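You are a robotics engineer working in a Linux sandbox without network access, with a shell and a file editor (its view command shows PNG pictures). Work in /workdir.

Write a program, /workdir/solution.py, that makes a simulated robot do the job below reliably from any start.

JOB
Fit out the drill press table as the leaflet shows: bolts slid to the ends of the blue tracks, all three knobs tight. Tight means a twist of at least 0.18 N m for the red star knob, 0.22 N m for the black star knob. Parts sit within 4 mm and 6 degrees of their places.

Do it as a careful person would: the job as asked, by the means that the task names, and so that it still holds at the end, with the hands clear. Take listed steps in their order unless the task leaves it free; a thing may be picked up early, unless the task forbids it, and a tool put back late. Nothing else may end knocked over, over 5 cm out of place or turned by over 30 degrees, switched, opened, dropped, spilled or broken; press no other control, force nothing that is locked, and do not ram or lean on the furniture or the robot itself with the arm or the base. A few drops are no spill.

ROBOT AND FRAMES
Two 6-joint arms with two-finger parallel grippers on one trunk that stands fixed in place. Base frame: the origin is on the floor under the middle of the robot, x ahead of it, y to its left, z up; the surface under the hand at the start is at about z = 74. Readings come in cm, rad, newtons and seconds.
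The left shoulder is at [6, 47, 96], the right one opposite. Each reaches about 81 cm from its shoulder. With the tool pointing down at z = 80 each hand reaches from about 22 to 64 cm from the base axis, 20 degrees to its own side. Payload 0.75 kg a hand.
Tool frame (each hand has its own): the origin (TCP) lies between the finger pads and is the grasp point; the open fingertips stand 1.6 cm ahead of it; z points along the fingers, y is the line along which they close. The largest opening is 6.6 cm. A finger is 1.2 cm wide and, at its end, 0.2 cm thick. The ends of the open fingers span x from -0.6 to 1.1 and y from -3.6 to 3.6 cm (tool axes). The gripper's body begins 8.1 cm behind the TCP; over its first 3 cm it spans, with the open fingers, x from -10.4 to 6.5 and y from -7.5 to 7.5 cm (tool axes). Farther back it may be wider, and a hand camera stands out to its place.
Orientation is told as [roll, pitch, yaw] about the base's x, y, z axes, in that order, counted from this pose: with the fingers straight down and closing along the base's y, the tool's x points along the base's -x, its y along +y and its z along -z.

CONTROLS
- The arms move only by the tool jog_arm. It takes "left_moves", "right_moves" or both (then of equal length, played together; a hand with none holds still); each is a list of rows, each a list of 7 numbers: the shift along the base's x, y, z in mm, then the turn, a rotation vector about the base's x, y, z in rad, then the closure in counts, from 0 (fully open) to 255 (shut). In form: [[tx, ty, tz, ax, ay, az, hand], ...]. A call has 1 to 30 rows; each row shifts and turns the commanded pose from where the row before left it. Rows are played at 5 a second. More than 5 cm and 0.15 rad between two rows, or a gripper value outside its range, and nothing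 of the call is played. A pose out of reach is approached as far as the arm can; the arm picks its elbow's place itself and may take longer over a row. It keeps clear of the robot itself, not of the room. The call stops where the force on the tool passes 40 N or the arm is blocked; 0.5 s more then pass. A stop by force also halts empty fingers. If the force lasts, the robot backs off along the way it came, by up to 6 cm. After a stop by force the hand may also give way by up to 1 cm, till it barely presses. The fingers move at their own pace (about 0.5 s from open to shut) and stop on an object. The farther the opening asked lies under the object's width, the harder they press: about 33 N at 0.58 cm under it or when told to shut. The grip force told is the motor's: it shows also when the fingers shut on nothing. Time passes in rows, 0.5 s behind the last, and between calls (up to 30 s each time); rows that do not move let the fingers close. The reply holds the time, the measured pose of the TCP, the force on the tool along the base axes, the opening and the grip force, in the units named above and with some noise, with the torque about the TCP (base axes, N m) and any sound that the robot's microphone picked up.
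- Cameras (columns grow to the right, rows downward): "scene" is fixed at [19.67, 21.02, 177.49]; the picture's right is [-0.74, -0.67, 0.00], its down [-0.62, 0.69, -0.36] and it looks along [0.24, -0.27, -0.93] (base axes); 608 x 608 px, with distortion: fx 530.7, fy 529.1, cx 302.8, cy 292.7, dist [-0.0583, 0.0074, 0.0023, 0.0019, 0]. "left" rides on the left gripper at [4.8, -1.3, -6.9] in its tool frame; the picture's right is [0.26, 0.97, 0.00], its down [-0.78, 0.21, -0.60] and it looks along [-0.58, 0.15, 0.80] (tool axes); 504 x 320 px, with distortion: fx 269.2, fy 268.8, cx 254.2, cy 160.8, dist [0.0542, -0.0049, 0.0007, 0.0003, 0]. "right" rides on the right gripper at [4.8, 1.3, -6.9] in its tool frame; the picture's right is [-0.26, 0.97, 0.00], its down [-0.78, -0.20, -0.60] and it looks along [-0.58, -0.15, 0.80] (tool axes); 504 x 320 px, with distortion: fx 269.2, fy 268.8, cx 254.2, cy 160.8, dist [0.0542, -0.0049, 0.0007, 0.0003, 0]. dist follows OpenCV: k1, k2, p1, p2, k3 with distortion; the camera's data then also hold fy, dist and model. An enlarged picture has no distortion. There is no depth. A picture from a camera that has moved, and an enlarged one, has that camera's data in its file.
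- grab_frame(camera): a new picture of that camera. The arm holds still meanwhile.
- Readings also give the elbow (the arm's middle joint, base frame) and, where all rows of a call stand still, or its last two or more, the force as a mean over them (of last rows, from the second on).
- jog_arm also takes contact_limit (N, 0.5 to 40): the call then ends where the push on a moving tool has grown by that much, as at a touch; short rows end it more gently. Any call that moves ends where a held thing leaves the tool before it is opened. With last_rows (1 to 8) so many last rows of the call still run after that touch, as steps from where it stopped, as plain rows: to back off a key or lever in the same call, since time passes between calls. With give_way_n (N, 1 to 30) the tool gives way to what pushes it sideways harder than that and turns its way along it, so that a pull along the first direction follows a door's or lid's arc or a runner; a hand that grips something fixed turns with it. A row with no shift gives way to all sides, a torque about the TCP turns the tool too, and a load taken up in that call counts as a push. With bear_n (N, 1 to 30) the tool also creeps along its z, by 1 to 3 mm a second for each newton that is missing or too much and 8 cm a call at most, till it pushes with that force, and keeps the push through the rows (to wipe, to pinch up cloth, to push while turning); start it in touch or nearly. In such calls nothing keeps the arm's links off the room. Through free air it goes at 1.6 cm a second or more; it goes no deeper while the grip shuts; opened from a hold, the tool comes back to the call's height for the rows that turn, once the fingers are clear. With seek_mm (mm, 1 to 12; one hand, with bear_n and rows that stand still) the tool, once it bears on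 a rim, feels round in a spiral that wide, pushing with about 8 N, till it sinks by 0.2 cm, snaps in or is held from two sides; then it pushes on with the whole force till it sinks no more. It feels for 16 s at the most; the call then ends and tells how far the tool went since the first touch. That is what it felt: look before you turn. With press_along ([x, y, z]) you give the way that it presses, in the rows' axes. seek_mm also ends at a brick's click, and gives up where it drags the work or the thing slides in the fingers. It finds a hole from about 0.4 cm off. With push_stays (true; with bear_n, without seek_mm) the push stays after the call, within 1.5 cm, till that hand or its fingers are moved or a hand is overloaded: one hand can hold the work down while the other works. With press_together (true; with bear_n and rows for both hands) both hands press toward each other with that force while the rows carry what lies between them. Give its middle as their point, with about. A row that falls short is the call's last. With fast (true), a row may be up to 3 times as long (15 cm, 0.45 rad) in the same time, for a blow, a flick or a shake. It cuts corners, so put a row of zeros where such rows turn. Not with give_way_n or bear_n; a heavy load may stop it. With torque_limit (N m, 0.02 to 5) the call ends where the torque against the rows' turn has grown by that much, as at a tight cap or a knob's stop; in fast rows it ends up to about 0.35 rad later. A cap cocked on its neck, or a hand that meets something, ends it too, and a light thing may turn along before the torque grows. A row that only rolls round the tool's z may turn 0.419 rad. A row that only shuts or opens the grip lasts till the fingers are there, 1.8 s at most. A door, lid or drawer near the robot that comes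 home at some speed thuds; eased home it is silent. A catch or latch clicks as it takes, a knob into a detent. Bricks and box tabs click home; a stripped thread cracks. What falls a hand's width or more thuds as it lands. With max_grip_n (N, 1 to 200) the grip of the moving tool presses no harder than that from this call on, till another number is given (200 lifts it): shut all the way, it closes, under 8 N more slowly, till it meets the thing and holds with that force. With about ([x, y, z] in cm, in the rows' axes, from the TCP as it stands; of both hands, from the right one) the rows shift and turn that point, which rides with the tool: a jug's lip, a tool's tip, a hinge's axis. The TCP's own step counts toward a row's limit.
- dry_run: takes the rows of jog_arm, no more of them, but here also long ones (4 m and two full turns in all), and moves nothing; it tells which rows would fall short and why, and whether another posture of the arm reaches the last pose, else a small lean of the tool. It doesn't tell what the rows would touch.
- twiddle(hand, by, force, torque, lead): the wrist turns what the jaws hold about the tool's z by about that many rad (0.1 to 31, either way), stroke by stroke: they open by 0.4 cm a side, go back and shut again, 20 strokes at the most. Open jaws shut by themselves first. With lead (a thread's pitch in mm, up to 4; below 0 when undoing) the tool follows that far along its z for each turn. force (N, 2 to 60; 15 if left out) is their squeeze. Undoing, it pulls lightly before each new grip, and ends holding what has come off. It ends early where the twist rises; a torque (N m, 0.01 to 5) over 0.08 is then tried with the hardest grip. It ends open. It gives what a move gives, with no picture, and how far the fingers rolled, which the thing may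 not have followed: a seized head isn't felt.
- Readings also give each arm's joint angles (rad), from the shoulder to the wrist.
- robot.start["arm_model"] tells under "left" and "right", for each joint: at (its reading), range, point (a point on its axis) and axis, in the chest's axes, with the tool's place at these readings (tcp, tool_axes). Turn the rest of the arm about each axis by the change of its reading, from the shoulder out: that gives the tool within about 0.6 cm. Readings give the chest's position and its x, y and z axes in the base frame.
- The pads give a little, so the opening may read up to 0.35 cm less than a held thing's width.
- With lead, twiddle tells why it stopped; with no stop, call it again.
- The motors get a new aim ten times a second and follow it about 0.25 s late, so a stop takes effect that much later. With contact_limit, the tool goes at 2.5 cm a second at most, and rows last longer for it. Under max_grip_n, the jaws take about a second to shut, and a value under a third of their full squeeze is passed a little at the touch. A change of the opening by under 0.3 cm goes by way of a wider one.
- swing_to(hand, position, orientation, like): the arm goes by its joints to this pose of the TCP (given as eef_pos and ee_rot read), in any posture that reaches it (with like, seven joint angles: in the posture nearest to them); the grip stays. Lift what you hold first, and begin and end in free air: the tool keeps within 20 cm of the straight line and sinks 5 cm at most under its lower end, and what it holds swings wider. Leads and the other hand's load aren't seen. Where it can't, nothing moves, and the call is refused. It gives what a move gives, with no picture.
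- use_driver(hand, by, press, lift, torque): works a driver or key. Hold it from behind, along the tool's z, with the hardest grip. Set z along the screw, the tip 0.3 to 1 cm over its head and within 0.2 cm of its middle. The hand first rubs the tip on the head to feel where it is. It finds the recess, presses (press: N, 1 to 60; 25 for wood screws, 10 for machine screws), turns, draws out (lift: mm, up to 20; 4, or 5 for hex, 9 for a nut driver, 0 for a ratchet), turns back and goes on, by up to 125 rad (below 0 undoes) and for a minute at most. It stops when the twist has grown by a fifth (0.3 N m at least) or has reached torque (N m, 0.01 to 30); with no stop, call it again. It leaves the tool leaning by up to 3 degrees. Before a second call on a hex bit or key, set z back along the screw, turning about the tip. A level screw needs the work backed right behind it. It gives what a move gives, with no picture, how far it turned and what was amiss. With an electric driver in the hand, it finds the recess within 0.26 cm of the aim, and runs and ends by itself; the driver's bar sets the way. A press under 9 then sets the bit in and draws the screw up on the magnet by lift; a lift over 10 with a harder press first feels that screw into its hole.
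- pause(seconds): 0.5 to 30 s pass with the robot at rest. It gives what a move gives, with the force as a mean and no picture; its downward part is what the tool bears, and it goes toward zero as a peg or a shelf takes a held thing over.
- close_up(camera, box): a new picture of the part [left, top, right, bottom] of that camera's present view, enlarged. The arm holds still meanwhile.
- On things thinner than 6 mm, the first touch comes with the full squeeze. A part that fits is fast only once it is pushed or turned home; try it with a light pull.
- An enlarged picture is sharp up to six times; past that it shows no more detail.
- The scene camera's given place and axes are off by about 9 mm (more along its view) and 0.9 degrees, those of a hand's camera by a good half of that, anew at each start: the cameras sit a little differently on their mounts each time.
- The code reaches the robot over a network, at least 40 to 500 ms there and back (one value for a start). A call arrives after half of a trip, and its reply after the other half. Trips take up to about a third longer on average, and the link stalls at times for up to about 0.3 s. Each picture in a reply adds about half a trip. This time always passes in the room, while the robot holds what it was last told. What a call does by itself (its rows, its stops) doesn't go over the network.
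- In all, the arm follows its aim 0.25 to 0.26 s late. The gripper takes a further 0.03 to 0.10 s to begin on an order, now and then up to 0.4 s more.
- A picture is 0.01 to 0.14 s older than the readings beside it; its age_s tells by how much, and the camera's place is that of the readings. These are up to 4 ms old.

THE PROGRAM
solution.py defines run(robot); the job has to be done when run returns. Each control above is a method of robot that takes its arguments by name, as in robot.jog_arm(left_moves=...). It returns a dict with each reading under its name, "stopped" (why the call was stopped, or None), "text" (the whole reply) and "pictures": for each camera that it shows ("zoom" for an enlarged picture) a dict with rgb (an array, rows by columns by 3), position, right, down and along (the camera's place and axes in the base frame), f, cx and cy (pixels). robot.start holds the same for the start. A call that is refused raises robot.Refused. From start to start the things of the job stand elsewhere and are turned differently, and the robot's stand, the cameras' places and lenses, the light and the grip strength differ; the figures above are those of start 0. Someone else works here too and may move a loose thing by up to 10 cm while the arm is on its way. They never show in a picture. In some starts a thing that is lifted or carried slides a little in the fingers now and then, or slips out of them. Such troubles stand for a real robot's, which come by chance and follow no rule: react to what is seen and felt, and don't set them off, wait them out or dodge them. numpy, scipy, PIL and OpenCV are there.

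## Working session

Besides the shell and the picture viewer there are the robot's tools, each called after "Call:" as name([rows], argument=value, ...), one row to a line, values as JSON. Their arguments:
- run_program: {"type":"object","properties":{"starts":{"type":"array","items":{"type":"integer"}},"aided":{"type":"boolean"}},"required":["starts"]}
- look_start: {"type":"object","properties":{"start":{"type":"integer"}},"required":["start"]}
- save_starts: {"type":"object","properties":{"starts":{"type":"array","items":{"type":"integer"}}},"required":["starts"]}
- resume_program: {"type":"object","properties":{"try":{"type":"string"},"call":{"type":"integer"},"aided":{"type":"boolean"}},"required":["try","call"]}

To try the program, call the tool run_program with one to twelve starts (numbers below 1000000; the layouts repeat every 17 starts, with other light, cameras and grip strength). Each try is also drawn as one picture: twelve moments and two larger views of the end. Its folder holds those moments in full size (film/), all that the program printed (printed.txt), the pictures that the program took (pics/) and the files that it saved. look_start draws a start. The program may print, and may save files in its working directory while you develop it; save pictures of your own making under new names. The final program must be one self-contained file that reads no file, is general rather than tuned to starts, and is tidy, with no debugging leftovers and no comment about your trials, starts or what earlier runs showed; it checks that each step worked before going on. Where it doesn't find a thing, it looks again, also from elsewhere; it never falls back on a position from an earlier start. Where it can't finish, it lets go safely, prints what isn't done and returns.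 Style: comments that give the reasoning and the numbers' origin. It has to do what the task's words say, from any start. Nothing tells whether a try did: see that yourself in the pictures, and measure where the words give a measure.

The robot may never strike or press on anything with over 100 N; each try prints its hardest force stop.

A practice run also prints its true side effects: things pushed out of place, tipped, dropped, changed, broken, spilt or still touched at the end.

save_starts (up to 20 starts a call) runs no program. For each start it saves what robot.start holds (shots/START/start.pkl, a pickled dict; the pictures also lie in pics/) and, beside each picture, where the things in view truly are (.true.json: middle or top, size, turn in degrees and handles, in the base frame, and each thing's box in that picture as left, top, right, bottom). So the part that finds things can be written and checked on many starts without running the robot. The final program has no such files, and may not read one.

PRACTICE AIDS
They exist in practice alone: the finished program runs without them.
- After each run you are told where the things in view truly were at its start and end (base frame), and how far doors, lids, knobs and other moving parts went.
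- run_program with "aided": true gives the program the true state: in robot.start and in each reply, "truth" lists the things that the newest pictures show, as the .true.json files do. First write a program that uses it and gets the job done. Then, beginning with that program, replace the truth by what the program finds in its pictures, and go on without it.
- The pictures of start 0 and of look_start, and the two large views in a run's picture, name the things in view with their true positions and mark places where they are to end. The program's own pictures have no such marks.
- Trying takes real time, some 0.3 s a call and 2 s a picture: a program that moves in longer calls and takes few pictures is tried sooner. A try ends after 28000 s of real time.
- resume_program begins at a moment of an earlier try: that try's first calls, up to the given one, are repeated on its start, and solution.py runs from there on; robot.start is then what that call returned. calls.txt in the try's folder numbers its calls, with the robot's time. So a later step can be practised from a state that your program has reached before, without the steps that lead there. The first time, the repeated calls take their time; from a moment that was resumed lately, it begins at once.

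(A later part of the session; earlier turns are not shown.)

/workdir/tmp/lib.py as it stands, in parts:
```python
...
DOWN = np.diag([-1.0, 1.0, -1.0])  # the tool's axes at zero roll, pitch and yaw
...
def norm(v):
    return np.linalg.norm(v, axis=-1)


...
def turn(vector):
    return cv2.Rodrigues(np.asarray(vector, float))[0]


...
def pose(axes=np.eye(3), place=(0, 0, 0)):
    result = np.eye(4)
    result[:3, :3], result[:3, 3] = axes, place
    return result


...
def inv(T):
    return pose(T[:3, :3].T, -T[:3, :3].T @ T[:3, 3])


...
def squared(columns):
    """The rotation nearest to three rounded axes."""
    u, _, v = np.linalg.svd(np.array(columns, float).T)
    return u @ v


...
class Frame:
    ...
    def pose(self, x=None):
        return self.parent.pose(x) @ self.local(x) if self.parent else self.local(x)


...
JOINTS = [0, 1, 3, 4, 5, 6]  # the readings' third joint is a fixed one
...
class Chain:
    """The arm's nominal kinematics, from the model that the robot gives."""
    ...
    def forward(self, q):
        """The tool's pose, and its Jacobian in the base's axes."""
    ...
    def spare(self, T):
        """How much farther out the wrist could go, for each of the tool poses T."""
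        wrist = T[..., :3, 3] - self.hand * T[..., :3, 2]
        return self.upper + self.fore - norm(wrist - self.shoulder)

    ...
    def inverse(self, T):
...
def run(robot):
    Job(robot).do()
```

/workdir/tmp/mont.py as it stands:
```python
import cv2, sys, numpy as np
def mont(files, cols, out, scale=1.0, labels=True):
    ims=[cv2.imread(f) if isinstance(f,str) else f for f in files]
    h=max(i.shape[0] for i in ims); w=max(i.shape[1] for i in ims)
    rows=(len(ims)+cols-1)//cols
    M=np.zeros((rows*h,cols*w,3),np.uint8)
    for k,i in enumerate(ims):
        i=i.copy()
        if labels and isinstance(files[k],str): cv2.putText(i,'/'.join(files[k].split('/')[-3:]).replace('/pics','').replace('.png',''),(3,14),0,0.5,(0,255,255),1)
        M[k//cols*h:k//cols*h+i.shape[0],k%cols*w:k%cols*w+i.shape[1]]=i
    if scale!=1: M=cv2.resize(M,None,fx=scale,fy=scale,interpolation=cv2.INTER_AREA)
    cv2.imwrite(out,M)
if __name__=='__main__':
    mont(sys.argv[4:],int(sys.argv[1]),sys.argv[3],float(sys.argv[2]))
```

```bash
cd /workdir; cat src/exp7.py; sed -n 1,65p src/exp6.py | cut -c1-200; ls runs/00[5-7]*/ | head -60
```

```text
def run(robot):
    b = Belief(); arms = Arm(robot, b, 'left'), Arm(robot, b, 'right'); rec = []
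    for A, T in zip(arms, (pointing((45, 35, 88), -0.3, 0), pointing((43, -5, 88), 0.8, 0.25))):
        A.note(robot.swing_to(hand=A.side, position=T[:3, 3].tolist(), orientation=Rotation.from_matrix(T[:3, :3] @ DOWN).as_euler('xyz').tolist())); A.command = A.chain.inverse(T)
    def go(d, n=1, tag=0):
        kw = {}
        for A in arms:
            a, c = A.chain.forward(A.command)[0], A.chain.forward(A.command + d)[0]; A.command = A.command + d
            kw[A.side + '_moves'] = [[*(10 * (c[:3, 3] - a[:3, 3])).tolist(), *turn_of(c[:3, :3] @ a[:3, :3].T).tolist(), 0]] + [[0] * 7] * (n - 1)
        r = robot.jog_arm(**kw)
        rec.append((tag, r['t'], [A.command.copy() for A in arms], [np.array(r[A.side + '_joint angles'])[JOINTS] for A in arms]))
    d = np.array([1, 3, 2, 2, 1.5, 1.5]) * 1e-3
    for _ in range(4): go(0 * d)
    for s, n in ((1, 16), (-1, 32), (1, 32)):
        for _ in range(n): go(s * d, 1, 1)
    for _ in range(8): go(0 * d, 1, 2)
    for s in (-1, 1, -1, 1):
        go(s * 25 * d, 1, 3)
        for _ in range(5): go(0 * d, 1, 3)
        for _ in range(4):
            go(s * 2 * d, 1, 4); go(0 * d, 1, 4)
    pickle.dump(rec, open('rec.pkl', 'wb'))
def travel(arm, T, high=92):
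    now = arm.pose(); up, over = now.copy(), T.copy()
    up[2, 3], over[2, 3] = max(high, now[2, 3]), max(high, T[2, 3])
    def pull(X):
        for _ in range(40):
            if arm.chain.spare(X[:3, 3], X[:3, 2]) > 1.2: break
            X[:2, 3] -= 0.3 * unit(X[:2, 3] - arm.chain.shoulder[:2])
        return X
    up, over = pull(up), pull(over)
    arm.follow(arm.line(up) + [arm.joints_for(over)] + arm.line(T, over)); arm.learn()
    say(arm.side, 'travel miss', step_of(inv(T) @ arm.pose()) * [10, 10, 10, 1e3, 1e3, 1e3], 'lag', (arm.command - arm.q) * 1e3, arm.way)
def view(arm, p, dh, tilt, dist, widths, x=0):
    p = np.array(p, float); d = p - arm.chain.shoulder
    T = pointing(p, np.arctan2(d[1], d[0]) + np.radians(dh), np.radians(tilt)) @ shift(x=x, z=-dist)
    if not arm.reaches(T): return say('no reach', p, dh, tilt)
    travel(arm, T)
    arm.picture()
    for w in widths: arm.picture(p, w)
def run(robot):
    b = Belief(); L, R = Arm(robot, b, 'left'), Arm(robot, b, 'right')
    view(L, (46.3, 20.2, 77), 0, 0, 10, [])
    view(L, (44, 19.8, 78), -40, 10, 5, [9], 7)
    view(L, (55.6, 21.8, 78), -30, 25, 7, [9])
    view(L, (37, 18.5, 78), -30, 25, 7, [9])
    view(L, (63.9, 32.2, 76), 14, 15, 5, [14], 7)
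    view(L, (63.9, 32.2, 76), -30, 20, 9, [14])
    view(L, (56, 41.4, 75), 0, 20, 8, [14])
    view(R, (42.1, -35, 75), -25, 10, 5, [11], 9)
    view(R, (42.1, -35, 75), 0, 0, 6, [10])
    view(R, (40.5, -17.9, 75), 20, 10, 5, [11], 9)
    view(R, (40.5, -17.9, 75), 0, 0, 6, [9])
    view(R, (57.1, -31, 76), -10, 15, 6, [11], 9)
    view(R, (55.5, -26.2, 76), 0, 15, 6, [14], 8)
    view(R, (55.5, -26.2, 77), -50, 20, 8, [14])
    # servo test
    T = pointing((45, -10, 86), 0.7, 0.2); travel(R, T); rng = np.random.default_rng(0)
    for k in range(8):
        T = T @ shift(*rng.normal(size=3) * (0.5 if k < 3 else 0.12)); out = []
        for i in range(5):
            R.settle(T, tries=1); out.append(np.round((R.pose()[:3, 3] - T[:3, 3]) * 10, 1))
        say('servo', *out)
    say('lead', R.lead * 1e3)
    # resync test
    q = R.command.copy(); X = R.chain.forward(q)[0]; before = R.q.copy()
    R.play([q + [0.05, -0.1, 0, 0, 0, 0]] * 1) if False else None
    R.follow([R.q + [0.08, -0.1, 0.1, 0.1, 0.1, 0.1]]); R.play(R.between(R.command, q, 3) + [q] * 2); a = R.q.copy()
    R.follow([R.q + [0.08, -0.1, 0.1, 0.1, 0.1, 0.1]])
    R.note(robot.swing_to(hand='right', position=X[:3, 3].tolist(), orientation=Rotation.from_matrix(X[:3, :3] @ DOWN).as_euler('xyz').tolist())); R.command = q
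    say('resync', (q - a) * 1e3, (q - R.q) * 1e3)
    R.play([q] * 3); say('after', (q - R.q) * 1e3)
    travel(R, pointing((35, -40, 98), 0, 0))
    # diagonal grip
    table = Thing(b, 'table', TABLE); table.put(level(53.5, 0, 74, np.radians(-91)), [.1, .1, .02, .001, .001, .01])
    G = pointing((0, POCKET_Y, POCKET_FLOOR + 0.45), np.radians(45), np.radians(22)) @ shift(z=-TIP)
    L.grip(3.5)
    for h in (9, 4):
        travel(L, shift(z=h) @ table.pose() @ G); say('table', align(L.picture(), table, L.fingers))
    L.settle(shift(z=2) @ table.pose() @ G, 0.1); say('table', align(L.picture(), table, L.fingers))
    L.settle(table.pose() @ G, 0.1); L.picture(); L.grip(6.6); say('gap', L.gap, L.reply['left_gripper_force']); L.picture()
    T0 = L.pose(); L.follow(L.line(pointing(T0[:3, 3] + (0, 4, 0), np.radians(-46), np.radians(10))), stride=1.0)
    robot.grab_frame(camera='scene'); say(true_of('table'), L.pose()[:3, 3], L.gap, L.reply['left_force'], L.reply['left_torque'])
    T0 = L.pose(); T1 = pointing(T0[:3, 3] + (-2, -3, 0), np.radians(-46 - 40), np.radians(22)); T1[2, 3] = (table.pose() @ G)[2, 3]
    L.follow(L.line(T1), stride=1.0)
    robot.grab_frame(camera='scene'); say(true_of('table'), L.pose()[:3, 3], L.gap, L.reply['left_force'], L.reply['left_torque']); L.picture()
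    L.grip(3.5); travel(L, pointing((35, 40, 98), 0, 0)); robot.grab_frame(camera='scene')
runs/005_start24/:
pics
printed.txt
solution.py

runs/005_start5/:
pics
printed.txt
solution.py

runs/005_start7/:
pics
printed.txt
solution.py

runs/006_start7/:
calls.txt
film
film.png
log.pkl
o0091_1.jpg
o0093_2.jpg
o0098_3.jpg
pics
printed.txt
solution.py

runs/007_start7/:
calls.txt
film
film.png
log.pkl
pics
printed.txt
solution.py
```

```bash
cd /workdir; cat > tmp/seq.py <<'EOF'
"""per-arm command sequences: list of calls with row poses, reading q -> cached"""
import sys,glob,pickle; sys.path.insert(0,'/workdir/tmp')
from lib import *
def load(r):
    L=pickle.load(open(r+'/log.pkl','rb')); s=L[0][2]; ch=pose(squared(s['chest axes']),s['chest position']); out={}
    for k in ('left','right'):
        c=Chain(s['arm_model'][k],ch); T=None; S=[]
        for i,(n,kw,d) in enumerate(L):
            if n=='swing_to' and kw['hand']==k:
                T=pose(Rotation.from_euler('xyz',kw['orientation']).as_matrix()@DOWN,kw['position']); rows=None
            elif n=='jog_arm' and k+'_moves' in kw and T is not None:
                rows=[]
                for w in kw[k+'_moves']: T=pose(turn(w[3:6])@T[:3,:3],T[:3,3]+np.array(w[:3])/10); rows.append(T)
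            else: continue
            if d['stopped']: T=None; S.append(None); continue
            R=pose(Rotation.from_euler('xyz',d[k+'_ee_rot']).as_matrix()@DOWN,d[k+'_eef_pos'])
            S.append(dict(i=i,rows=rows,T=T,R=R,q=c.inverse(R),j=np.array(d[k+'_joint angles'])[JOINTS],c=c.inverse(T),kw={a:b for a,b in kw.items() if 'moves' not in a},t=d['t']))
        out[k]=(c,S)
    return out
if __name__=='__main__':
    np.set_printoptions(linewidth=200, precision=1, suppress=True)
    c,S=load(sys.argv[1])[sys.argv[2]]
    for a,b in zip(S,S[1:]):
        if a and b and int(sys.argv[3])<=b['i']<int(sys.argv[4]):
            print(b['i'],len(b['rows'] or []),'dc',np.rint((b['c']-a['c'])*1e3).astype(int),'dq',np.rint((b['q']-a['q'])*1e3).astype(int),'lag',np.rint((b['c']-b['q'])*1e3).astype(int))
EOF
python3 tmp/seq.py runs/007_start7 left 0 100
```

```text
3 1 dc [0 0 0 0 0 0] dq [-2 -2  5  0 -4 -2] lag [ -1 -37  -2   2  -1  -5]
4 1 dc [0 0 0 0 0 0] dq [ 0 -1  0  0  0  2] lag [ -1 -37  -3   2  -1  -7]
5 1 dc [0 0 0 0 0 0] dq [0 0 0 0 0 0] lag [ -1 -37  -3   2  -1  -7]
6 1 dc [0 0 0 0 0 0] dq [ 0 -1  0  0  0  0] lag [ -1 -36  -3   2  -1  -7]
7 1 dc [1 3 2 2 2 1] dq [0 0 0 0 0 0] lag [  0 -33  -1   4   0  -5]
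8 1 dc [1 3 2 2 2 1] dq [ 2 -1  2  0 -1  2] lag [ -1 -29  -1   6   2  -6]
9 1 dc [1 3 2 2 1 1] dq [ 0  0  0  8  7 -4] lag [  0 -26   1   0  -3   0]
10 1 dc [1 3 2 2 1 1] dq [ 0  0  6  0 -4  0] lag [  1 -23  -3   2   3   1]
11 1 dc [1 3 2 2 2 2] dq [0 0 0 0 2 0] lag [  2 -20   0   4   2   3]
12 1 dc [1 3 2 2 2 1] dq [ 1 -1  3  6  0  2] lag [  2 -16  -1   0   4   2]
13 1 dc [1 3 2 2 1 2] dq [-1  1  1  2  2 -1] lag [  4 -14   0  -1   3   4]
14 1 dc [1 3 2 2 1 1] dq [0 0 5 0 1 0] lag [  5 -11  -3   1   4   6]
15 1 dc [1 3 2 2 1 2] dq [ 3 -1  5 -2 -3  4] lag [ 2 -7 -6  5  8  3]
16 1 dc [1 3 2 2 2 1] dq [ 0  1 -1  9  5  5] lag [ 3 -5 -3 -1  4 -1]
17 1 dc [1 3 2 2 1 1] dq [0 1 0 0 1 0] lag [ 4 -3 -1  1  5  0]
18 1 dc [1 3 2 2 2 2] dq [2 5 1 0 4 2] lag [ 3 -5 -1  2  2  0]
19 1 dc [1 3 2 2 1 1] dq [ 2 -1  6  1  0  0] lag [ 2 -2 -5  3  4  1]
20 1 dc [1 3 2 2 2 1] dq [ 3  4 -1 -1  2  2] lag [ 0 -2 -1  6  4  1]
21 1 dc [1 3 2 2 2 1] dq [-1  5  1 10  4 -1] lag [ 2 -4 -1 -2  2  3]
22 1 dc [1 3 2 2 1 1] dq [ 0 -1  5  0  0  0] lag [ 2  0 -3  0  3  5]
23 1 dc [-1 -3 -2 -2 -1 -1] dq [ 1 -1  1 -2  0  2] lag [ 0 -2 -7  0  1  1]
24 1 dc [-1 -3 -2 -2 -1 -1] dq [-1  1 -1  1  2 -1] lag [ 0 -7 -7 -3 -2  1]
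25 1 dc [-1 -3 -2 -2 -2 -1] dq [-2  0  0  0  0 -2] lag [  1 -10  -9  -5  -4   1]
26 1 dc [-1 -3 -2 -2 -2 -1] dq [ 0  1 -3 -8  1  2] lag [  0 -14  -8   1  -6  -2]
27 1 dc [-1 -3 -2 -2 -2 -2] dq [ 0 -2  1  0 -6  0] lag [ -1 -16 -11  -1  -2  -4]
28 1 dc [-1 -3 -2 -2 -1 -1] dq [-2  1 -5  1  1 -3] lag [  0 -19  -8  -4  -5  -2]
29 1 dc [-1 -3 -2 -2 -2 -1] dq [-2 -1 -1  0 -1 -9] lag [  1 -22  -9  -6  -5   5]
30 1 dc [-1 -3 -2 -2 -1 -1] dq [  1   1  -2 -10  -3   6] lag [ -1 -25  -9   3  -4  -2]
31 1 dc [-1 -3 -2 -2 -2 -1] dq [ 0  0  0  0 -1  0] lag [ -2 -28 -11   1  -4  -4]
32 1 dc [-1 -3 -2 -2 -1 -2] dq [-1  0 -9  1  0 -1] lag [ -2 -31  -3  -2  -6  -4]
33 1 dc [-1 -3 -2 -2 -2 -1] dq [ -2   0   0   1  -3 -10] lag [  0 -34  -6  -6  -5   5]
34 1 dc [-1 -3 -2 -2 -2 -1] dq [ 0  0  0 -9 -5  3] lag [ -2 -37  -7   2  -1   1]
35 1 dc [-1 -3 -2 -2 -1 -1] dq [ 0 -3  0  0 -1  0] lag [ -2 -37  -9   0  -2  -1]
36 1 dc [-1 -3 -2 -2 -2 -1] dq [-2 -1  0  0 -3 -2] lag [ -1 -39 -11  -2  -1   0]
37 1 dc [-1 -3 -2 -2 -2 -1] dq [-1  0 -7  0  1  1] lag [ -1 -42  -6  -4  -3  -3]
38 1 dc [-1 -3 -2 -2 -2 -2] dq [-2 -1 -1 -8  0 -2] lag [  0 -44  -7   2  -5  -3]
39 1 dc [-1 -3 -2 -2 -1 -1] dq [ 0 -8 -1  0 -1  1] lag [ -2 -38  -8   0  -6  -5]
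40 1 dc [-1 -3 -2 -2 -2 -1] dq [ 0 -3 -1  0 -7  0] lag [ -2 -38  -9  -2   0  -6]
41 1 dc [-1 -3 -2 -2 -2 -2] dq [ -3  -4   2   0  -3 -11] lag [ -1 -37 -13  -3   2   3]
42 1 dc [-1 -3 -2 -2 -2 -1] dq [ 0  1 -5 -8  3  2] lag [ -2 -41 -10   3  -3   0]
43 1 dc [-1 -3 -2 -2 -2 -1] dq [ 0 -7 -2  0 -1  0] lag [ -3 -37 -10   1  -3  -2]
44 1 dc [-1 -3 -2 -2 -2 -1] dq [-3  0 -2  0  0 -5] lag [ -1 -40 -11  -1  -4   2]
45 1 dc [-1 -3 -2 -2 -1 -2] dq [-2 -6 -1  0 -2 -1] lag [  0 -37 -11  -3  -4   1]
46 1 dc [-1 -3 -2 -2 -2 -1] dq [-1  0 -6 -6 -1  0] lag [  0 -39  -7   0  -5   0]
47 1 dc [-1 -3 -2 -2 -1 -2] dq [ 0  0  0  0 -1  0] lag [ -1 -42  -9  -2  -6  -1]
48 1 dc [-1 -3 -2 -2 -2 -1] dq [-1 -6  0 -2 -4 -2] lag [  0 -39 -11  -2  -3  -1]
49 1 dc [-1 -3 -2 -2 -2 -1] dq [-1 -8  1 -5 -6 -2] lag [ -1 -34 -14   2   2   0]
50 1 dc [-1 -3 -2 -2 -1 -1] dq [ 0  0 -2  0  1  0] lag [ -2 -37 -14   0  -1  -2]
51 1 dc [-1 -3 -2 -2 -2 -1] dq [-3 -4 -2  0 -2 -2] lag [  0 -37 -15  -3  -1  -1]
52 1 dc [-1 -3 -2 -2 -2 -1] dq [-1 -5 -2 -5 -5  0] lag [  0 -34 -14   1   2  -3]
53 1 dc [-1 -3 -2 -2 -2 -2] dq [ 0  0 -5  0  2 -2] lag [ -1 -38 -11  -2  -1  -2]
54 1 dc [-1 -3 -2 -2 -2 -1] dq [-2 -1 -3  0 -1 -2] lag [ -1 -39 -10  -4  -2  -2]
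55 1 dc [1 3 2 2 2 1] dq [-1 -1 -1  0  1 -1] lag [  1 -35  -7  -2  -1   0]
56 1 dc [1 3 2 2 2 2] dq [ 0  1 -2  0  3  0] lag [  2 -33  -3   0  -2   2]
57 1 dc [1 3 2 2 1 1] dq [ 3 -1  2  0 -3  3] lag [  0 -28  -3   2   2   0]
58 1 dc [1 3 2 2 2 1] dq [ 0 -1  1  0  0  0] lag [  1 -25  -2   4   4   2]
59 1 dc [1 3 2 2 1 2] dq [ 1  0  0  8  3 -1] lag [  2 -22   0  -2   2   4]
60 1 dc [1 3 2 2 2 1] dq [ 1 -1  5  0  1  3] lag [  2 -18  -3   0   3   2]
61 1 dc [1 3 2 2 2 1] dq [ 3  0  7  0 -2  1] lag [  0 -15  -8   3   7   3]
62 1 dc [1 3 2 2 1 2] dq [ 3  1 -2 -1  7 12] lag [ -1 -13  -3   5   1  -7]
63 1 dc [1 3 2 2 2 1] dq [ 0 -2  2  8 -1 -4] lag [ 0 -9 -4 -1  4 -1]
64 1 dc [1 3 2 2 2 1] dq [0 0 5 0 2 0] lag [ 1 -6 -6  1  3  0]
65 1 dc [1 3 2 2 2 1] dq [0 0 0 0 1 0] lag [ 2 -3 -5  3  3  1]
66 1 dc [1 3 2 2 2 1] dq [2 2 0 0 2 2] lag [ 1 -2 -3  5  3  1]
67 1 dc [1 3 2 2 1 1] dq [ 0  0  4  8 -1  0] lag [ 2  1 -5  0  5  3]
68 1 dc [1 3 2 2 2 2] dq [ 0  7 -1  0  7  0] lag [ 3 -3 -2  2 -1  4]
69 1 dc [1 3 2 2 2 1] dq [ 3  0  4  0 -3  3] lag [ 2  0 -5  4  4  3]
70 1 dc [1 3 2 2 1 1] dq [1 5 1 8 2 3] lag [ 1 -2 -3 -2  3  1]
71 1 dc [1 3 2 2 2 2] dq [0 1 3 0 1 1] lag [ 3  0 -4  0  4  2]
72 1 dc [1 3 2 2 2 1] dq [2 6 0 0 5 2] lag [ 2 -3 -2  2  0  2]
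73 1 dc [1 3 2 2 2 1] dq [ 3  1  1 -1  0  3] lag [-1 -1 -1  5  2  0]
74 1 dc [1 3 2 2 1 1] dq [ 0  7  1  7  3 -1] lag [ 0 -6  0  0  1  3]
75 1 dc [1 3 2 2 2 1] dq [ 0  0  3  0 -1  7] lag [ 2 -3 -1  2  3 -2]
76 1 dc [1 3 2 2 2 1] dq [0 4 2 0 5 0] lag [ 3 -4 -1  3  0  0]
77 1 dc [1 3 2 2 1 2] dq [1 1 1 6 1 0] lag [ 2 -2  0 -1  1  2]
78 1 dc [1 3 2 2 2 1] dq [ 1  1  5  0 -1  2] lag [ 2  1 -4  1  3  2]
79 1 dc [1 3 2 2 1 2] dq [2 5 2 0 1 0] lag [ 1 -1 -3  3  4  3]
80 1 dc [1 3 2 2 2 1] dq [ 0  2  5  0 -1  4] lag [ 2  0 -7  5  7  0]
81 1 dc [1 3 2 2 2 1] dq [-1  2  1  8 -1  0] lag [ 3  1 -6 -2  9  2]
82 1 dc [1 3 2 2 1 2] dq [ 1  7 -2  0  7  1] lag [ 4 -3 -2  0  4  2]
83 1 dc [1 3 2 2 2 1] dq [ 3  0  2 -1  0  3] lag [ 2  0 -2  3  5  1]
84 1 dc [1 3 2 2 2 1] dq [ 3  3  1 -1  3  2] lag [ 0  1 -2  6  3  1]
85 1 dc [1 3 2 2 1 1] dq [ 0  5  1  9  1 -1] lag [ 1 -1  0 -1  4  3]
86 1 dc [1 3 2 2 1 1] dq [-1  2  1  1  4  0] lag [ 3 -1  1  0  1  5]
87 1 dc [0 0 0 0 0 0] dq [ 0  0  1  0 -1  0] lag [2 0 0 0 2 5]
88 1 dc [0 0 0 0 0 0] dq [ 0  1 -1  0  2  0] lag [ 3 -1  0  0  1  5]
89 1 dc [0 0 0 0 0 0] dq [ 0 -1  2  0 -2  0] lag [ 2  0 -2  0  2  5]
90 1 dc [0 0 0 0 0 0] dq [ 1  0  0 -1  0  1] lag [ 2 -1 -2  1  2  4]
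91 1 dc [0 0 0 0 0 0] dq [ 0  0  1  0 -1  0] lag [ 1 -1 -3  1  3  4]
92 1 dc [0 0 0 0 0 0] dq [ 0 -1  1  0 -1  0] lag [ 1  0 -5  1  3  4]
93 1 dc [0 0 0 0 0 0] dq [ 0  1 -1  1  2 -1] lag [ 2 -1 -4 -1  2  5]
94 1 dc [0 0 0 0 0 0] dq [ 0  0  1  0 -1  0] lag [ 2 -1 -5 -1  2  5]
```

```bash
cd /workdir; cat > tmp/ikfit.py <<'EOF'
import sys; sys.path.insert(0,'/workdir/tmp')
from seq import *
import itertools, time
np.set_printoptions(linewidth=200, precision=2, suppress=True)
# linearised: per call, J at the final command; row commands as joints
try: G=pickle.load(open('tmp/w/ik.pkl','rb'))
except Exception:
    G=[]
    for r in sorted(glob.glob('runs/013_*')):
        for k,(c,S) in load(r).items():
            S=[s for s in S if s and s['rows']]
            if len(S)<200: continue
            for s in S:
                s['cs']=np.array([c.inverse(T) for T in s['rows']]); J=c.forward(s['c'])[1].copy(); J[:3]/=100; s['J']=J; del s['rows']
            G.append(S[-288:])
    pickle.dump(G,open('tmp/w/ik.pkl','wb'))
def sim(S,lam,tp,tr,w,sub,iters):
    out=[];W=np.r_[1,1,1,w,w,w]; prev=S[0]['cs'][0]; u=prev.copy()
    for s in S:
        J=s['J']; A=J*W[:,None]; K=A.T@np.linalg.inv(A@A.T+lam**2*np.eye(6))@A
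        for c in s['cs']:
            for k in range(1,sub+1):
                t=prev+(c-prev)*k/sub
                for _ in range(iters):
                    e=J@(t-u)
                    if e[0]**2+e[1]**2+e[2]**2<tp*tp and e[3]**2+e[4]**2+e[5]**2<tr*tr: break
                    u=u+K@(t-u)
            prev=c
        out.append(prev-u)
    return np.array(out)
def groups(X):  # (3 postures, 6 strategies, 2 reps, 8 calls, 6) -> centred iterations
    X=X.reshape(3,6,2,8,6)[:,:,:,2:7]; return X-X.mean((2,3),keepdims=True)
if __name__=='__main__':
    M=np.array([groups(np.array([s['c']-(s['q']+s['j'])/2 for s in S])) for S in G])*1e3
    print('measured rms',np.sqrt((M**2).mean((0,2,3,4))))
    for p in range(3):
        X=M[:,p,:4].reshape(-1,6); print(p,'corr',np.corrcoef(X.T)[2],np.corrcoef(X.T)[3])
    res=[]
    for lam,tp,tr,w,sub in itertools.product((0.02,0.05,0.1),(5e-4,1e-3,2e-3),(0.005,0.02),(0.3,1),(1,2)):
        P=np.array([groups(sim(S,lam,tp,tr,w,sub,40)) for S in G[:2]])*1e3
        a,b=P[...,2].ravel(),M[:2][...,2].ravel(); res.append((np.corrcoef(a,b)[0,1],a.std(),b.std(),lam,tp,tr,w,sub))
    for r in sorted(res,reverse=True)[:10]: print(np.array(r[:3]),r[3:])
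EOF
time python3 tmp/ikfit.py
```

```text
measured rms [[1.26 2.14 3.55 2.07 3.53 2.42]
 [1.18 3.25 5.3  1.95 4.43 2.3 ]
 [1.2  2.5  4.75 3.09 4.22 3.48]]
0 corr [-0.12 -0.8   1.    0.23 -0.84 -0.05] [-0.48 -0.2   0.23  1.   -0.14 -0.45]
1 corr [-0.06 -0.86  1.   -0.01 -0.91 -0.07] [-0.39  0.06 -0.01  1.   -0.   -0.28]
2 corr [-0.19 -0.84  1.    0.18 -0.88 -0.07] [-0.55 -0.18  0.18  1.   -0.08 -0.71]
[0.05 0.38 4.28] (0.1, 0.0005, 0.02, 1, 1)
[0.05 0.38 4.28] (0.1, 0.0005, 0.005, 1, 1)
[0.02 0.34 4.28] (0.1, 0.0005, 0.02, 0.3, 2)
[0.02 0.34 4.28] (0.1, 0.0005, 0.005, 0.3, 2)
[0.   0.53 4.28] (0.1, 0.001, 0.02, 0.3, 1)
[-0.    0.53  4.28] (0.1, 0.001, 0.005, 0.3, 1)
[-0.    0.43  4.28] (0.05, 0.0005, 0.02, 0.3, 1)
[-0.    0.43  4.28] (0.05, 0.0005, 0.005, 0.3, 1)
[-0.02  0.65  4.28] (0.1, 0.002, 0.005, 0.3, 1)
[-0.02  0.45  4.28] (0.1, 0.001, 0.02, 1, 1)
real	0m46.854s
user	0m43.831s
sys	0m0.166s
```

```bash
cd /workdir; cat > tmp/ik2.py <<'EOF'
import sys; sys.path.insert(0,'/workdir/tmp')
from ikfit import *
np.set_printoptions(linewidth=200, precision=1, suppress=True)
for S in G:
    X=np.array([s['c']-(s['q']+s['j'])/2 for s in S]).reshape(3,6,2,8,6)*1e3
    J=np.array([s['J'] for s in S]).reshape(3,6,2,8,6,6)
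    for p in range(3):
        print(p,'q',S[96*p+2]['c'].round(2),'up',X[p,:,:,0].mean((0,1)),'down',X[p,:,:,1].mean((0,1)),'B2',X[p,1,:,2:7].mean((0,1)),'B4',X[p,3,:,2:7].mean((0,1)),'D',X[p,5,:,5:7].mean((0,1)))
        d=X[p,:4,:,2:7]; d=d-d.mean((1,2),keepdims=True); C=np.einsum('srij,srkj->srki',J[p,:4,:,2],d).reshape(-1,6)
        print('     cart noise',C.std(0),'joint',d.reshape(-1,6).std(0))
EOF
python3 tmp/ik2.py
```

```text
0 q [ 0.8  0.6  1.4  0.   1.1 -0.8] up [  0.5 -39.8 -13.9  -0.7   3.4  -0.4] down [-0.2 -6.3  3.7  0.1 -5.4 -0.9] B2 [ 3.2 -3.9 -1.3  1.6  0.3  1.9] B4 [  4.3  -4.3 -16.9   2.9   6.6   5.1] D [  0.4 -20.9  -1.7   1.9  -9.4   5.4]
     cart noise [0.5 0.7 0.7 1.6 2.2 2.1] joint [1.5 2.7 4.3 1.9 3.9 2.8]
1 q [ 0.8  0.8  0.9  0.   1.4 -0.5] up [  1.5 -46.4  -6.4  -0.3  -1.   -0.1] down [  0.8 -11.3  11.5   0.5 -10.8  -0.1] B2 [ 1.2 -8.8  1.9  3.8 -3.8  0.5] B4 [ 2.7 -8.7 -8.5  3.1 -0.4  2.4] D [  0.3 -21.8  10.8   2.  -16.5   4.6]
     cart noise [0.8 0.6 0.9 2.2 2.1 2. ] joint [1.4 2.9 5.7 1.6 4.4 2.8]
2 q [ 0.7  0.8  1.1  0.2  0.8 -0.4] up [  0.5 -54.1   3.3  -0.6  -8.8   1.2] down [  1.1 -11.6  20.6   0.1 -19.1  -0.2] B2 [  5.5 -10.7  14.3   0.9 -14.1   5.3] B4 [ 4.6 -8.  -1.6  2.3 -8.7  2.9] D [  0.5 -21.5   8.2   1.  -19.1   3.7]
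     cart noise [0.6 0.8 1.  2.  2.1 2. ] joint [1.5 2.9 6.  2.8 5.3 3.9]
0 q [ 0.8  0.6  1.4  0.   1.1 -0.8] up [  0.  -40.  -12.5  -0.8   4.1   1.2] down [ 0.  -6.7  2.6  2.1 -2.5  0.3] B2 [ 1.3 -8.8  4.2  3.6 -4.1  2.4] B4 [  2.6  -9.4 -10.3   4.2   4.1   3.1] D [  1.3 -20.9  -2.7   4.5  -3.7   4. ]
     cart noise [0.5 0.3 0.6 1.9 1.9 2. ] joint [0.9 1.8 3.  2.1 3.1 2.2]
1 q [ 0.8  0.8  0.9  0.   1.4 -0.5] up [  2.  -53.9   7.6   0.2  -6.8   2.9] down [  2.4 -17.9  20.2   0.4 -13.4   3.4] B2 [  3.2 -12.8   9.5   4.4  -4.8   3.1] B4 [  3.4 -17.4   5.4   3.8  -6.6   5.1] D [  0.5 -28.9  22.7   1.1 -20.3   7.2]
     cart noise [0.5 0.5 0.6 2.1 2.  2.1] joint [1.1 2.1 3.4 2.1 2.8 2.3]
2 q [ 0.7  0.8  1.1  0.2  0.8 -0.4] up [  1.5 -61.3  12.7  -2.1 -12.    6.3] down [  1.8 -18.6  28.3   1.4 -22.8   2.7] B2 [  5.5 -19.3  26.9   0.8 -19.6   9.4] B4 [  4.3 -17.7  11.4   4.9 -15.3   4.2] D [  1.5 -24.1  18.2  -2.6 -22.9  10.8]
     cart noise [0.5 0.4 0.7 1.8 2.4 1.8] joint [1.  1.6 3.6 3.2 3.4 3. ]
0 q [0.8 0.6 1.4 0.  1.1 0.8] up [ -0.4 -40.8  -9.4   0.3   1.2   1.8] down [-0.4 -6.5  3.7 -0.7 -6.2  0.5] B2 [ 1.9 -8.6  5.8  2.7 -6.1  1.4] B4 [ 1.8 -6.1 -9.2  2.3  2.3  3.7] D [ -0.  -21.3   1.8   0.3  -8.8   4.4]
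     cart noise [0.8 0.6 0.8 2.  1.9 2. ] joint [1.6 2.8 4.9 1.8 4.4 2.7]
1 q [0.8 0.8 0.9 0.  1.4 0.5] up [ -0.2 -56.1  14.7  -1.3 -10.2   0. ] down [ -0.7 -19.5  23.9  -1.3 -18.8   1. ] B2 [  1.4 -13.4   9.5   2.   -9.4   3.4] B4 [  1.7 -17.6   9.2   2.1  -9.4   2.6] D [ -0.1 -29.4  24.9   0.7 -19.8   2.7]
     cart noise [0.6 0.7 0.9 2.2 2.4 2.3] joint [1.3 2.7 5.3 2.2 4.4 2.4]
2 q [ 0.8  0.8  1.1 -0.2  0.8  0.4] up [  1.4 -60.8  10.5  -3.7 -10.7   4.9] down [  1.5 -19.4  24.3  -7.  -20.6   8.1] B2 [  3.3 -19.   23.9  -3.  -19.4   8.2] B4 [  4.4 -15.5   3.2  -4.7  -4.4  11.9] D [  1.3 -26.2  19.2   2.2 -19.6   3.9]
     cart noise [0.6 0.6 1.  2.6 2.4 2.5] joint [1.  3.1 5.  3.3 4.6 4. ]
0 q [0.8 0.6 1.4 0.  1.1 0.8] up [  0.9 -44.5  -8.5  -0.9  -0.6   2.5] down [ 0.9 -6.5  7.5  0.9 -9.6  0.8] B2 [ 0.8 -7.1  4.8  4.  -4.2  1.6] B4 [  2.8  -6.8 -11.1   4.    3.8   5.8] D [  0.9 -21.1  -0.6   1.6  -8.2   5.6]
     cart noise [0.6 0.6 0.8 2.7 2.2 1.9] joint [1.4 2.3 3.1 2.8 3.2 2.3]
1 q [0.8 0.8 0.9 0.  1.4 0.5] up [  1.4 -51.3   7.4  -0.9  -7.4   1.1] down [  1.2 -17.   22.6   0.6 -15.7   0.8] B2 [  3.1 -12.9  14.8   3.1  -9.5   3.5] B4 [  3.  -18.8  10.2   1.2  -8.8   3.2] D [  0.3 -26.8  16.7   1.8 -13.6   2. ]
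     cart noise [0.5 0.7 0.9 2.2 2.8 1.9] joint [1.4 3.7 6.8 1.9 5.6 2.5]
2 q [ 0.8  0.8  1.1 -0.2  0.8  0.4] up [  2.4 -64.    7.1  -3.4  -5.8   1.8] down [  2.7 -17.2  22.7  -3.8 -17.4   3.7] B2 [  3.2 -15.5  18.5  -1.7 -12.3   4.7] B4 [  4.5 -11.1  -5.9  -3.2   3.5   7.9] D [  1.3 -23.7  14.7  -1.  -14.6   4.3]
     cart noise [0.7 0.7 0.7 2.3 2.3 2.2] joint [1.3 3.2 5.7 3.5 4.3 3.7]
```

```bash
cd /workdir; cat > tmp/lagfit.py <<'EOF'
import sys; sys.path.insert(0,'/workdir/tmp')
from seq import *
np.set_printoptions(linewidth=200, precision=1, suppress=True)
try: D=pickle.load(open('tmp/w/lag.pkl','rb'))
except Exception:
    D=[]
    for r in sorted(glob.glob('runs/01[23]_*')):
        for k,(c,S) in load(r).items():
            for a,b in zip(S,S[1:]):
                if not(a and b and b['rows']): continue
                cs=np.array([a['c']]+[c.inverse(T) for T in b['rows'][-8:]]) if len(b['rows'])<=8 else np.array([c.inverse(T) for T in b['rows'][-9:]])
                T,J=c.forward(b['c'])
                D.append(dict(r=r[5:],k=k,i=b['i'],cs=cs,q0=a['q'],q=b['q'],j=b['j'],c=b['c'],T=T,J=J,sh=c.shoulder,spare=c.spare(T),kw=b['kw'],n=len(b['rows']),pts=None))
    pickle.dump(D,open('tmp/w/lag.pkl','wb'))
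if __name__=='__main__':
    print(len(D))
    # last monotone run of each joint's command
    for d in D:
        dd=np.diff(d['cs'],axis=0); run=np.zeros(6)
        for j in range(6):
            for x in dd[::-1,j]:
                if abs(x)<5e-4: continue
                if run[j]*x<0: break
                run[j]+=x
        d['run']=run
    for lo,hi in ((1,2),(2,3),(3,4),(4,6),(6,9),(9,14),(14,40)):
        E=[d for d in D if lo<=d['spare']<hi and d['T'][2,3]>79]
        s='spare %2d-%2d'%(lo,hi)
        for j,th in ((0,15),(1,60),(2,35),(3,25),(4,25),(5,25)):
            o=[]
            for sg in (-1,1):
                v=[(d['c']-d['q'])[j]*1e3 for d in E if sg*d['run'][j]*1e3>th]
                o.append('%4.0f'%np.median(v) if len(v)>4 else '   .')
            s+=' |'+''.join(o)
        print(s,len(E))
EOF
time python3 tmp/lagfit.py
```

```text
3371
spare  1- 2 |   .   2 | -52 104 |-177  -7 |  -3   7 |  -1   6 |   1   3 104
spare  2- 3 |  -4   3 | -59  -8 | -12   7 |   .   3 |  -6  -1 |  -2   4 204
spare  3- 4 |  -2   3 | -55 -10 | -17  10 |  -1   2 | -11  -3 |  -3   3 454
spare  4- 6 |  -2   3 | -57 -12 |  -8  17 |  -4   3 | -11  -2 |  -4   4 600
spare  6- 9 |  -2   3 | -52 -16 | -13  23 |  -3   1 | -16  -3 |  -0   5 448
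spare  9-14 |  -2   2 | -44  -6 | -13   3 |  -3   3 |  -5   3 |  -3   4 815
spare 14-40 |  -4   2 | -30  -3 | -13   2 |  -1   6 |  -4   4 |  -4   1 467
real	1m20.797s
user	1m14.151s
sys	0m0.244s
```

```bash
cd /workdir; cat > tmp/ik3.py <<'EOF'
import sys; sys.path.insert(0,'/workdir/tmp')
from ikfit import *
np.set_printoptions(linewidth=220, precision=1, suppress=True)
for S in G:
    X=np.array([s['c']-(s['q']+s['j'])/2 for s in S]).reshape(36,8,6)*1e3
    m=X[:,:2].mean(1)
    for j in (1,2,4): print(j,np.rint(m[:,j]).astype(int))
    print('hw',np.rint((X[:,1,2]-X[:,0,2])/2).astype(int))
EOF
python3 tmp/ik3.py
```

```text
1 [ -5 -25 -25 -23 -26 -21 -30 -22 -22 -26 -27 -25 -12 -27 -28 -33 -27 -29 -34 -30 -30 -29 -34 -33 -35 -36 -34 -36 -33 -32 -31 -33 -32 -30 -29 -33]
2 [ -9  -3  -8  -8  -5  -8  -2 -11 -13   6  -1   0   4  -5   4   6  -5  -2  10   6   3  -3  10   3  21  12   8  14  14  12   9  13  12   8   5  16]
4 [ -4  -6  -1   1   4   1   2   2   4  -4  -6  -4  -9  -2  -7  -9  -1  -2 -13  -7  -5   0 -12  -5 -18 -13  -9 -14 -16 -16 -12 -17 -13 -11 -10 -18]
hw [16  9 13 12  6  9  6 10  8  4  7  6  8 11  6 15  7  8  7  9 16  8  7  6  3 12 11  4 12 11  9  8 12  6  4 11]
1 [ -8 -23 -25 -25 -22 -27 -25 -26 -26 -24 -24 -26 -11 -32 -32 -33 -37 -43 -41 -37 -33 -46 -47 -40 -42 -40 -39 -39 -42 -38 -40 -39 -41 -42 -39 -37]
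2 [ -4  -9  -6  -6 -13  -2  -4  -7  -5   2  -5  -1   2   3   2   4  12  23  19  18  11  20  34  20  32  20  15  19  24  17  20  18  21  23  18  17]
4 [ -5   3  -2   2   8  -2   1   3   2   3   2  -5  -3  -3  -3  -5 -10 -19 -13 -10  -9 -14 -22 -10 -25 -17 -11 -15 -20 -16 -18 -15 -17 -21 -17 -15]
hw [13  8  6 12 10  6  9  8  4  1  7  7 14  3 14  7  4  9 13 -1  6  1  4  2  3 13 10  6  5 12  9  9  5  9  4 10]
1 [ -8 -21 -21 -30 -26 -26 -24 -26 -30 -27 -23 -25 -16 -33 -39 -37 -37 -39 -45 -42 -30 -44 -51 -41 -43 -41 -40 -35 -40 -42 -40 -34 -39 -40 -42 -44]
2 [ -7 -12 -14   1  -6  -3  -2   2   4   7  -5   0  10  10  18  13  16  15  16  26  17  29  38  24  27  18  18   9  17  21  20   4  17  17  18  22]
4 [ -1   3   6  -3   0  -6  -3  -9  -7  -4  -3  -4 -11  -7 -14 -11 -16 -12 -14 -18 -12 -18 -27 -13 -21 -17 -16 -12 -18 -19 -16  -8 -16 -15 -13 -16]
hw [  7   4  11  10   8   2   4   7   4  -3  10  12   4   8  16   6   1  11  -7   7   0   7   2   1 -10  10  11  13   7   5  11   7   2   5  15   6]
1 [ -7 -22 -30 -26 -25 -27 -28 -28 -32 -28 -28 -24 -11 -38 -35 -39 -38 -30 -41 -38 -17 -40 -43 -39 -44 -42 -42 -39 -43 -38 -42 -37 -43 -41 -37 -40]
2 [ 0 -9  0 -3 -5 -3 -1  1  4 11  3 -3  8  6 12 11 11 10 28 16 14 24 24 17 29 15 13 12 21  8 16  7 21 13 12 14]
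4 [-12   1  -3  -6   0  -3  -4  -6  -9  -7  -8  -5 -10  -8 -10  -7 -10  -9 -19 -12  -7 -17 -20  -9 -22 -12 -12 -11 -16  -6  -9  -3 -18 -10 -10 -10]
hw [ 7  9  1  9  5 14 14  7  9  1  8 11 12  9 13  8 11 -4 -5  7 11 18  6  5  4  5  8 11  8 15  8  4  5 10  5 11]
```

```bash
cd /workdir; cat > tmp/ik4.py <<'EOF'
import sys; sys.path.insert(0,'/workdir/tmp')
from ikfit import *
np.set_printoptions(linewidth=220, precision=2, suppress=True)
X=np.array([[s['c']-s['q'] for s in S] for S in G]).reshape(4,3,6,2,8,6)*1e3
C=np.array([[s['c'] for s in S] for S in G]).reshape(4,3,6,2,8,6)*1e3
J=np.array([[s['J'] for s in S] for S in G]).reshape(4,3,6,2,8,6,6)
Y=np.einsum('...ij,...j->...i',J,X); Cc=np.einsum('...ij,...j->...i',J[:,:,:,:,2:3],C)
for k,n in enumerate(('B1','B2','B3','B4','C','D')):
    y=Y[:,:,k,:,2:7]; y=y-y.mean(3,keepdims=True); y=y*np.sqrt(5/4)
    dy=np.diff(Y[:,:,k,:,2:7],axis=3).reshape(-1,6); dc=np.diff(Cc[:,:,k,:,2:7],axis=3).reshape(-1,6)
    print(n,'sd',y.reshape(-1,6).std(0),'diff sd/1.41',dy.std(0)/1.41,'diff2',(Y[:,:,k,:,4:7]-Y[:,:,k,:,2:5]).reshape(-1,6).std(0)/1.41)
y=Y[:,:,:4,:,2:7]; y=(y-y.mean(4,keepdims=True)).reshape(-1,6); print(np.corrcoef(y.T)); print('kurt',(y**4).mean(0)/y.var(0)**2)
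EOF
python3 tmp/ik4.py; sed -n 1,12p runs/013_start1/calls.txt | cut -c1-250
```

```text
B1 sd [0.56 0.58 0.75 2.23 2.3  1.86] diff sd/1.41 [0.53 0.61 0.72 2.24 2.39 1.83] diff2 [0.56 0.62 0.77 2.24 2.27 1.94]
B2 sd [0.51 0.45 0.92 2.38 2.43 2.01] diff sd/1.41 [0.5  0.41 0.93 2.5  2.29 2.08] diff2 [0.51 0.48 0.93 2.41 2.43 1.99]
B3 sd [0.69 0.8  0.91 2.18 2.25 2.52] diff sd/1.41 [0.66 0.81 0.84 2.15 2.24 2.54] diff2 [0.69 0.82 0.96 1.94 2.3  2.39]
B4 sd [0.62 0.51 0.62 2.02 2.47 1.97] diff sd/1.41 [0.59 0.46 0.59 2.06 2.37 2.08] diff2 [0.6  0.56 0.65 1.96 2.49 1.63]
C sd [0.61 0.64 2.11 2.61 2.48 1.84] diff sd/1.41 [0.54 0.52 2.03 2.48 2.47 1.46] diff2 [0.56 0.63 2.07 2.44 2.53 1.97]
D sd [0.71 0.62 0.81 2.76 3.31 2.14] diff sd/1.41 [0.7  0.55 0.51 2.57 3.5  2.23] diff2 [0.63 0.65 0.78 2.9  3.19 2.12]
[[ 1.    0.    0.21 -0.07 -0.29 -0.05]
 [ 0.    1.   -0.11 -0.03  0.   -0.06]
 [ 0.21 -0.11  1.    0.07 -0.31 -0.  ]
 [-0.07 -0.03  0.07  1.   -0.   -0.07]
 [-0.29  0.   -0.31 -0.    1.    0.1 ]
 [-0.05 -0.06 -0.   -0.07  0.1   1.  ]]
kurt [3.62 4.34 2.93 2.9  2.79 2.77]
1 3.1 s swing_to
2 5.6 s swing_to
3 10.8 s jog_arm
4 12.6 s jog_arm
5 14.4 s jog_arm
6 16.2 s jog_arm
7 18.0 s jog_arm
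8 19.8 s jog_arm
9 21.6 s jog_arm
10 22.8 s jog_arm
11 25.2 s jog_arm
12 27.0 s jog_arm
```

```bash
cd /workdir; cat > tmp/lag2.py <<'EOF'
import sys; sys.path.insert(0,'/workdir/tmp')
from lagfit import *
np.set_printoptions(linewidth=200, precision=2, suppress=True)
for d in D:
    dd=np.diff(d['cs'],axis=0); run=np.zeros(6)
    for j in range(6):
        for x in dd[::-1,j]:
            if abs(x)<5e-4: continue
            if run[j]*x<0: break
            run[j]+=x
    d['run']=run*1e3; d['lag']=(d['c']-d['q'])*1e3; d['rr']=norm((d['T'][:3,3]-d['sh'])[:2]); d['wr']=norm((d['T'][:3,3]-21*d['T'][:3,2]-d['sh'])[:2])
for pat in ('012','013'):
  E=[d for d in D if d['r'].startswith(pat) and d['T'][2,3]>80 and abs(d['run'][1])>55 and abs(d['run'][2])>25 and abs(d['run'][4])>15 and abs(d['lag']).max()<90]
  print(pat,len(E))
  for lo,hi in ((20,30),(30,40),(40,46),(46,52),(52,57),(57,70)):
    s='r %d-%d'%(lo,hi)
    for j in (1,2,4):
        for sg in (-1,1):
            v=[d['lag'][j] for d in E if lo<=d['rr']<hi and sg*d['run'][j]>0]
            s+='  %4.0f+-%2.0f(%3d)'%(np.median(v),np.std(v),len(v)) if len(v)>3 else ' '*15
        s+=' |'
    print(s)
EOF
python3 tmp/lag2.py
```

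```text
012 380
r 20-30   -24+- 5( 48)    -2+- 2(  7) |    -9+- 3(  7)     1+- 5( 48) |    -5+- 2( 13)     3+- 4( 42) |
r 30-40   -34+- 4( 20)     2+- 3(  9) |   -14+- 4(  8)     2+- 7( 21) |    -3+- 5( 11)     4+- 5( 18) |
r 40-46   -39+- 5( 29)    -4+- 3( 27) |   -15+- 5( 25)     3+- 6( 31) |    -6+- 5( 41)     4+- 4( 15) |
r 46-52   -45+- 5( 18)    -6+- 5( 43) |   -14+- 7( 43)     1+- 4( 18) |    -5+- 5( 35)     5+- 5( 26) |
r 52-57   -48+- 5( 38)    -5+- 6( 56) |   -16+-11( 65)    -0+- 6( 29) |    -4+- 6( 46)     3+- 7( 48) |
r 57-70   -52+- 5( 36)    -8+- 7( 46) |   -12+-11( 42)     1+- 9( 40) |    -6+- 8( 49)     3+- 6( 33) |
013 804
r 20-30                               |                               |                               |
r 30-40                               |                               |                               |
r 40-46                               |                               |                               |
r 46-52   -44+- 4( 41)    -6+- 3(248) |   -12+- 5( 81)     4+- 5(208) |    -4+- 5(208)     3+- 4( 81) |
r 52-57   -56+- 7( 22)   -13+- 5(201) |     3+-12( 66)    13+- 8(157) |   -10+- 6(157)    -5+- 7( 66) |
r 57-70   -61+- 5( 44)   -17+- 5(248) |     5+- 8( 80)    23+- 7(212) |   -17+- 6(212)    -8+- 7( 80) |
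```

```bash
cd /workdir; cat tmp/tr.sh; cat runs/012_start4/printed.txt; tmp/tr.sh 012_start4 0 2000 170 | grep -v confirm | tail -42
```

```text
#!/bin/bash
# tr.sh run from to : compact trace
grep -v "confirm" /workdir/runs/$1/trace.txt | awk -v a=$2 -v b=$3 '{n=$1; gsub(/[\[#]/,"",n); if (n+0>=a && n+0<=b) print}' | sed 's/  */ /g; s/\[ /[/g; s/true-bel //; s/ \]/]/g' | cut -c1-${4:-200}
Trying again: the bolt is not where it was.
Trying again: the bolt is not where it was.
Failed('the bolt is not to be seen') at run:2159 run:2019 do:2013 attempt:2007 recover:1997 find:1282
end; pictures 129 cpu 249 real 1024
[7 t12] calibrate True [0.01 0.45 1.21] <finge 1.00, finge 0.90>
[12 t18] calibrate True [0.09 -0.03 0.03] <finge 1.00, finge 1.00>
[45 t103] survey tab 0.7/-0 har 0.7/0 fen 0.7/0 ins 0.7/-0 sto 0.6/0 leaf True off [1 4 -9 -6 -23 -10] [-14 -9 4 52 -47 -15] <hardw 0.79, table 0.80, fence -1.00, inser -
[45 t103] route [-22.5 -15. 0.] [] cost 7.7 <>
[55 t137] grasp left table True gap 5.44 lean 25 miss [0. -0.02 0.04] <table 0.66 0.67, table 0.63 0.64>
[63 t156] pull tab 0.5/-0 har 0.7/0 fen 0.5/0 ins 0.5/0 sto 0.4/1 leaf True off [3 -8 1 -7 -30 -5] [-12 -9 4 52 -46 -16] <table 0.89>
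[63 t156] route [0. 0. 0.] [] cost 24.5 <>
[78 t190] grasp right bolt True gap 0.59 lean 25 miss [-0.06 -0.05 -0.05] <hardw 0.79, bolt 0.86, hardw 0.87, bolt 0.95>
[80 t194] watch miss [0.07 9.14 3.98] [2. 2. 2.] hand [0.01 0.01 0.06] F [2. 4. 5.] [-0.05 -0.05 -0.26] y-3 tilt 0 <bolt 0.84, table 0.99>
[83 t198] watch miss [-0.18 -0.64 0.39] [0. 0. -1.] hand [-0.02 0.01 0.06] F [-0. 1. 4.] [-0.06 -0.13 -0.26] y-2 tilt 3 <bolt 0.85, table 1.00>
[97 t213] watch miss [-0.05 1.91 0.12] [1. 1. -1.] hand [0.01 0. 0.05] F [-11. -21. 8.] [-0.1 -0.02 -0.19] y1 tilt 0 <bolt 0.85, table 0.87>
[109 t232] inspect False [-0.01 -0.29 -0.02] bolt bel [9.48 5.96 4.26] y-179 t0.2 | [-0.05 0.07 0.04] y-1 tilt 0 <table 0.63 0.64, bolt 0.99>
[120 t252] grasp right bolt True gap 0.62 lean 0 miss [-0.01 -0.01 -0.01] <table 0.99, bolt 0.87, table 0.80, bolt 0.80>
[128 t261] inspect False [-0.05 -0. -0.01] bolt bel [9.46 6.23 4.27] y-176 t0.2 | [-0. 0.01 0.03] y-4 tilt 0 <table 0.90, bolt 0.87>
[142 t281] grasp right bolt True gap 0.57 lean 0 miss [0. 0.01 -0.15] <table 0.97, bolt 1.00, table 0.75, bolt 0.94>
[150 t290] inspect True [-0.06 0.01 0.] bolt bel [9.46 6.24 4.28] y-178 t0.5 | [0.01 -0.02 0.02] y-2 tilt 0 <table 0.90, bolt 0.85>
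[153 t298] grasp right bolt False gap 2.77 lean 0 miss [0.49 0.77 -7.3] <hardw 0.92, bolt 0.61 0.93>
[166 t318] grasp right bolt True gap 0.45 lean 0 miss [-0.04 -0.03 -0.19] <hardw 0.89, bolt 0.81, hardw 0.77, bolt 0.63 0.56>
[168 t321] watch miss [0.25 3.26 4.66] [-14. -7. -12.] hand [0.65 0.04 -0.17] F [3. 3. 6.] [0.39 -0.74 -0.23] y-1 tilt 3 <bolt 0.56 0.58 0.85, table 0.94>
[171 t328] watch miss [-0.67 0.28 0.78] [0. -0. -1.] hand [0.61 0.03 -0.13] F [-20. -20. 6.] [0.43 -0.51 -0.46] y2 tilt 20 <bolt 0.57 0.59 0.53, table 0.58 0.57>
[186 t350] watch miss [0.45 0.96 -0.78] [-4. -4. -1.] hand [0.28 0.21 0.93] F [-18. -24. 6.] [0.33 -0.9 0.62] y6 tilt 9 <bolt 0.28 0.72 0.84, table 0.73 0.70>
[188 t358] watch miss [-0.56 1.04 -0.43] [-6. -5. 0.] hand [-0.05 0.35 1.57] F [20. 21. -4.] [0.36 -0.96 1.08] y10 tilt 10 <bolt 0.71 0.72 0.87, table 0.13 0.74>
[189 t365] recover Lost('the bolt is not where it was')
[201 t390] grasp right bolt False gap 2.81 lean 0 miss [1.59 0.22 -6.57] <bolt 0.40 0.56>
[206 t401] recover Lost('the bolt is not where it was')
[288 t541] Failed('the bolt is not to be seen') at run:2159 run:2019 do:2013 attempt:2007 recover:1997 find:1282
```

```bash
cd /workdir; ls runs/012_start4/o01[5-9]* runs/012_start4/o020* | tr '\n' ' '; python3 tmp/mont.py 4 0.75 tmp/m.png $(ls runs/012_start4/o01[5-9]* runs/012_start4/o020[0-3]* | head -12)
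```

```text
runs/012_start4/o0150_3.jpg runs/012_start4/o0153_4.jpg runs/012_start4/o0156_5.jpg runs/012_start4/o0158_6.jpg runs/012_start4/o0168_7.jpg runs/012_start4/o0171_8.jpg runs/012_start4/o0186_9.jpg runs/012_start4/o0188_0.jpg runs/012_start4/o0201_1.jpg runs/012_start4/o0204_2.jpg runs/012_start4/o0206_3.jpg 
```

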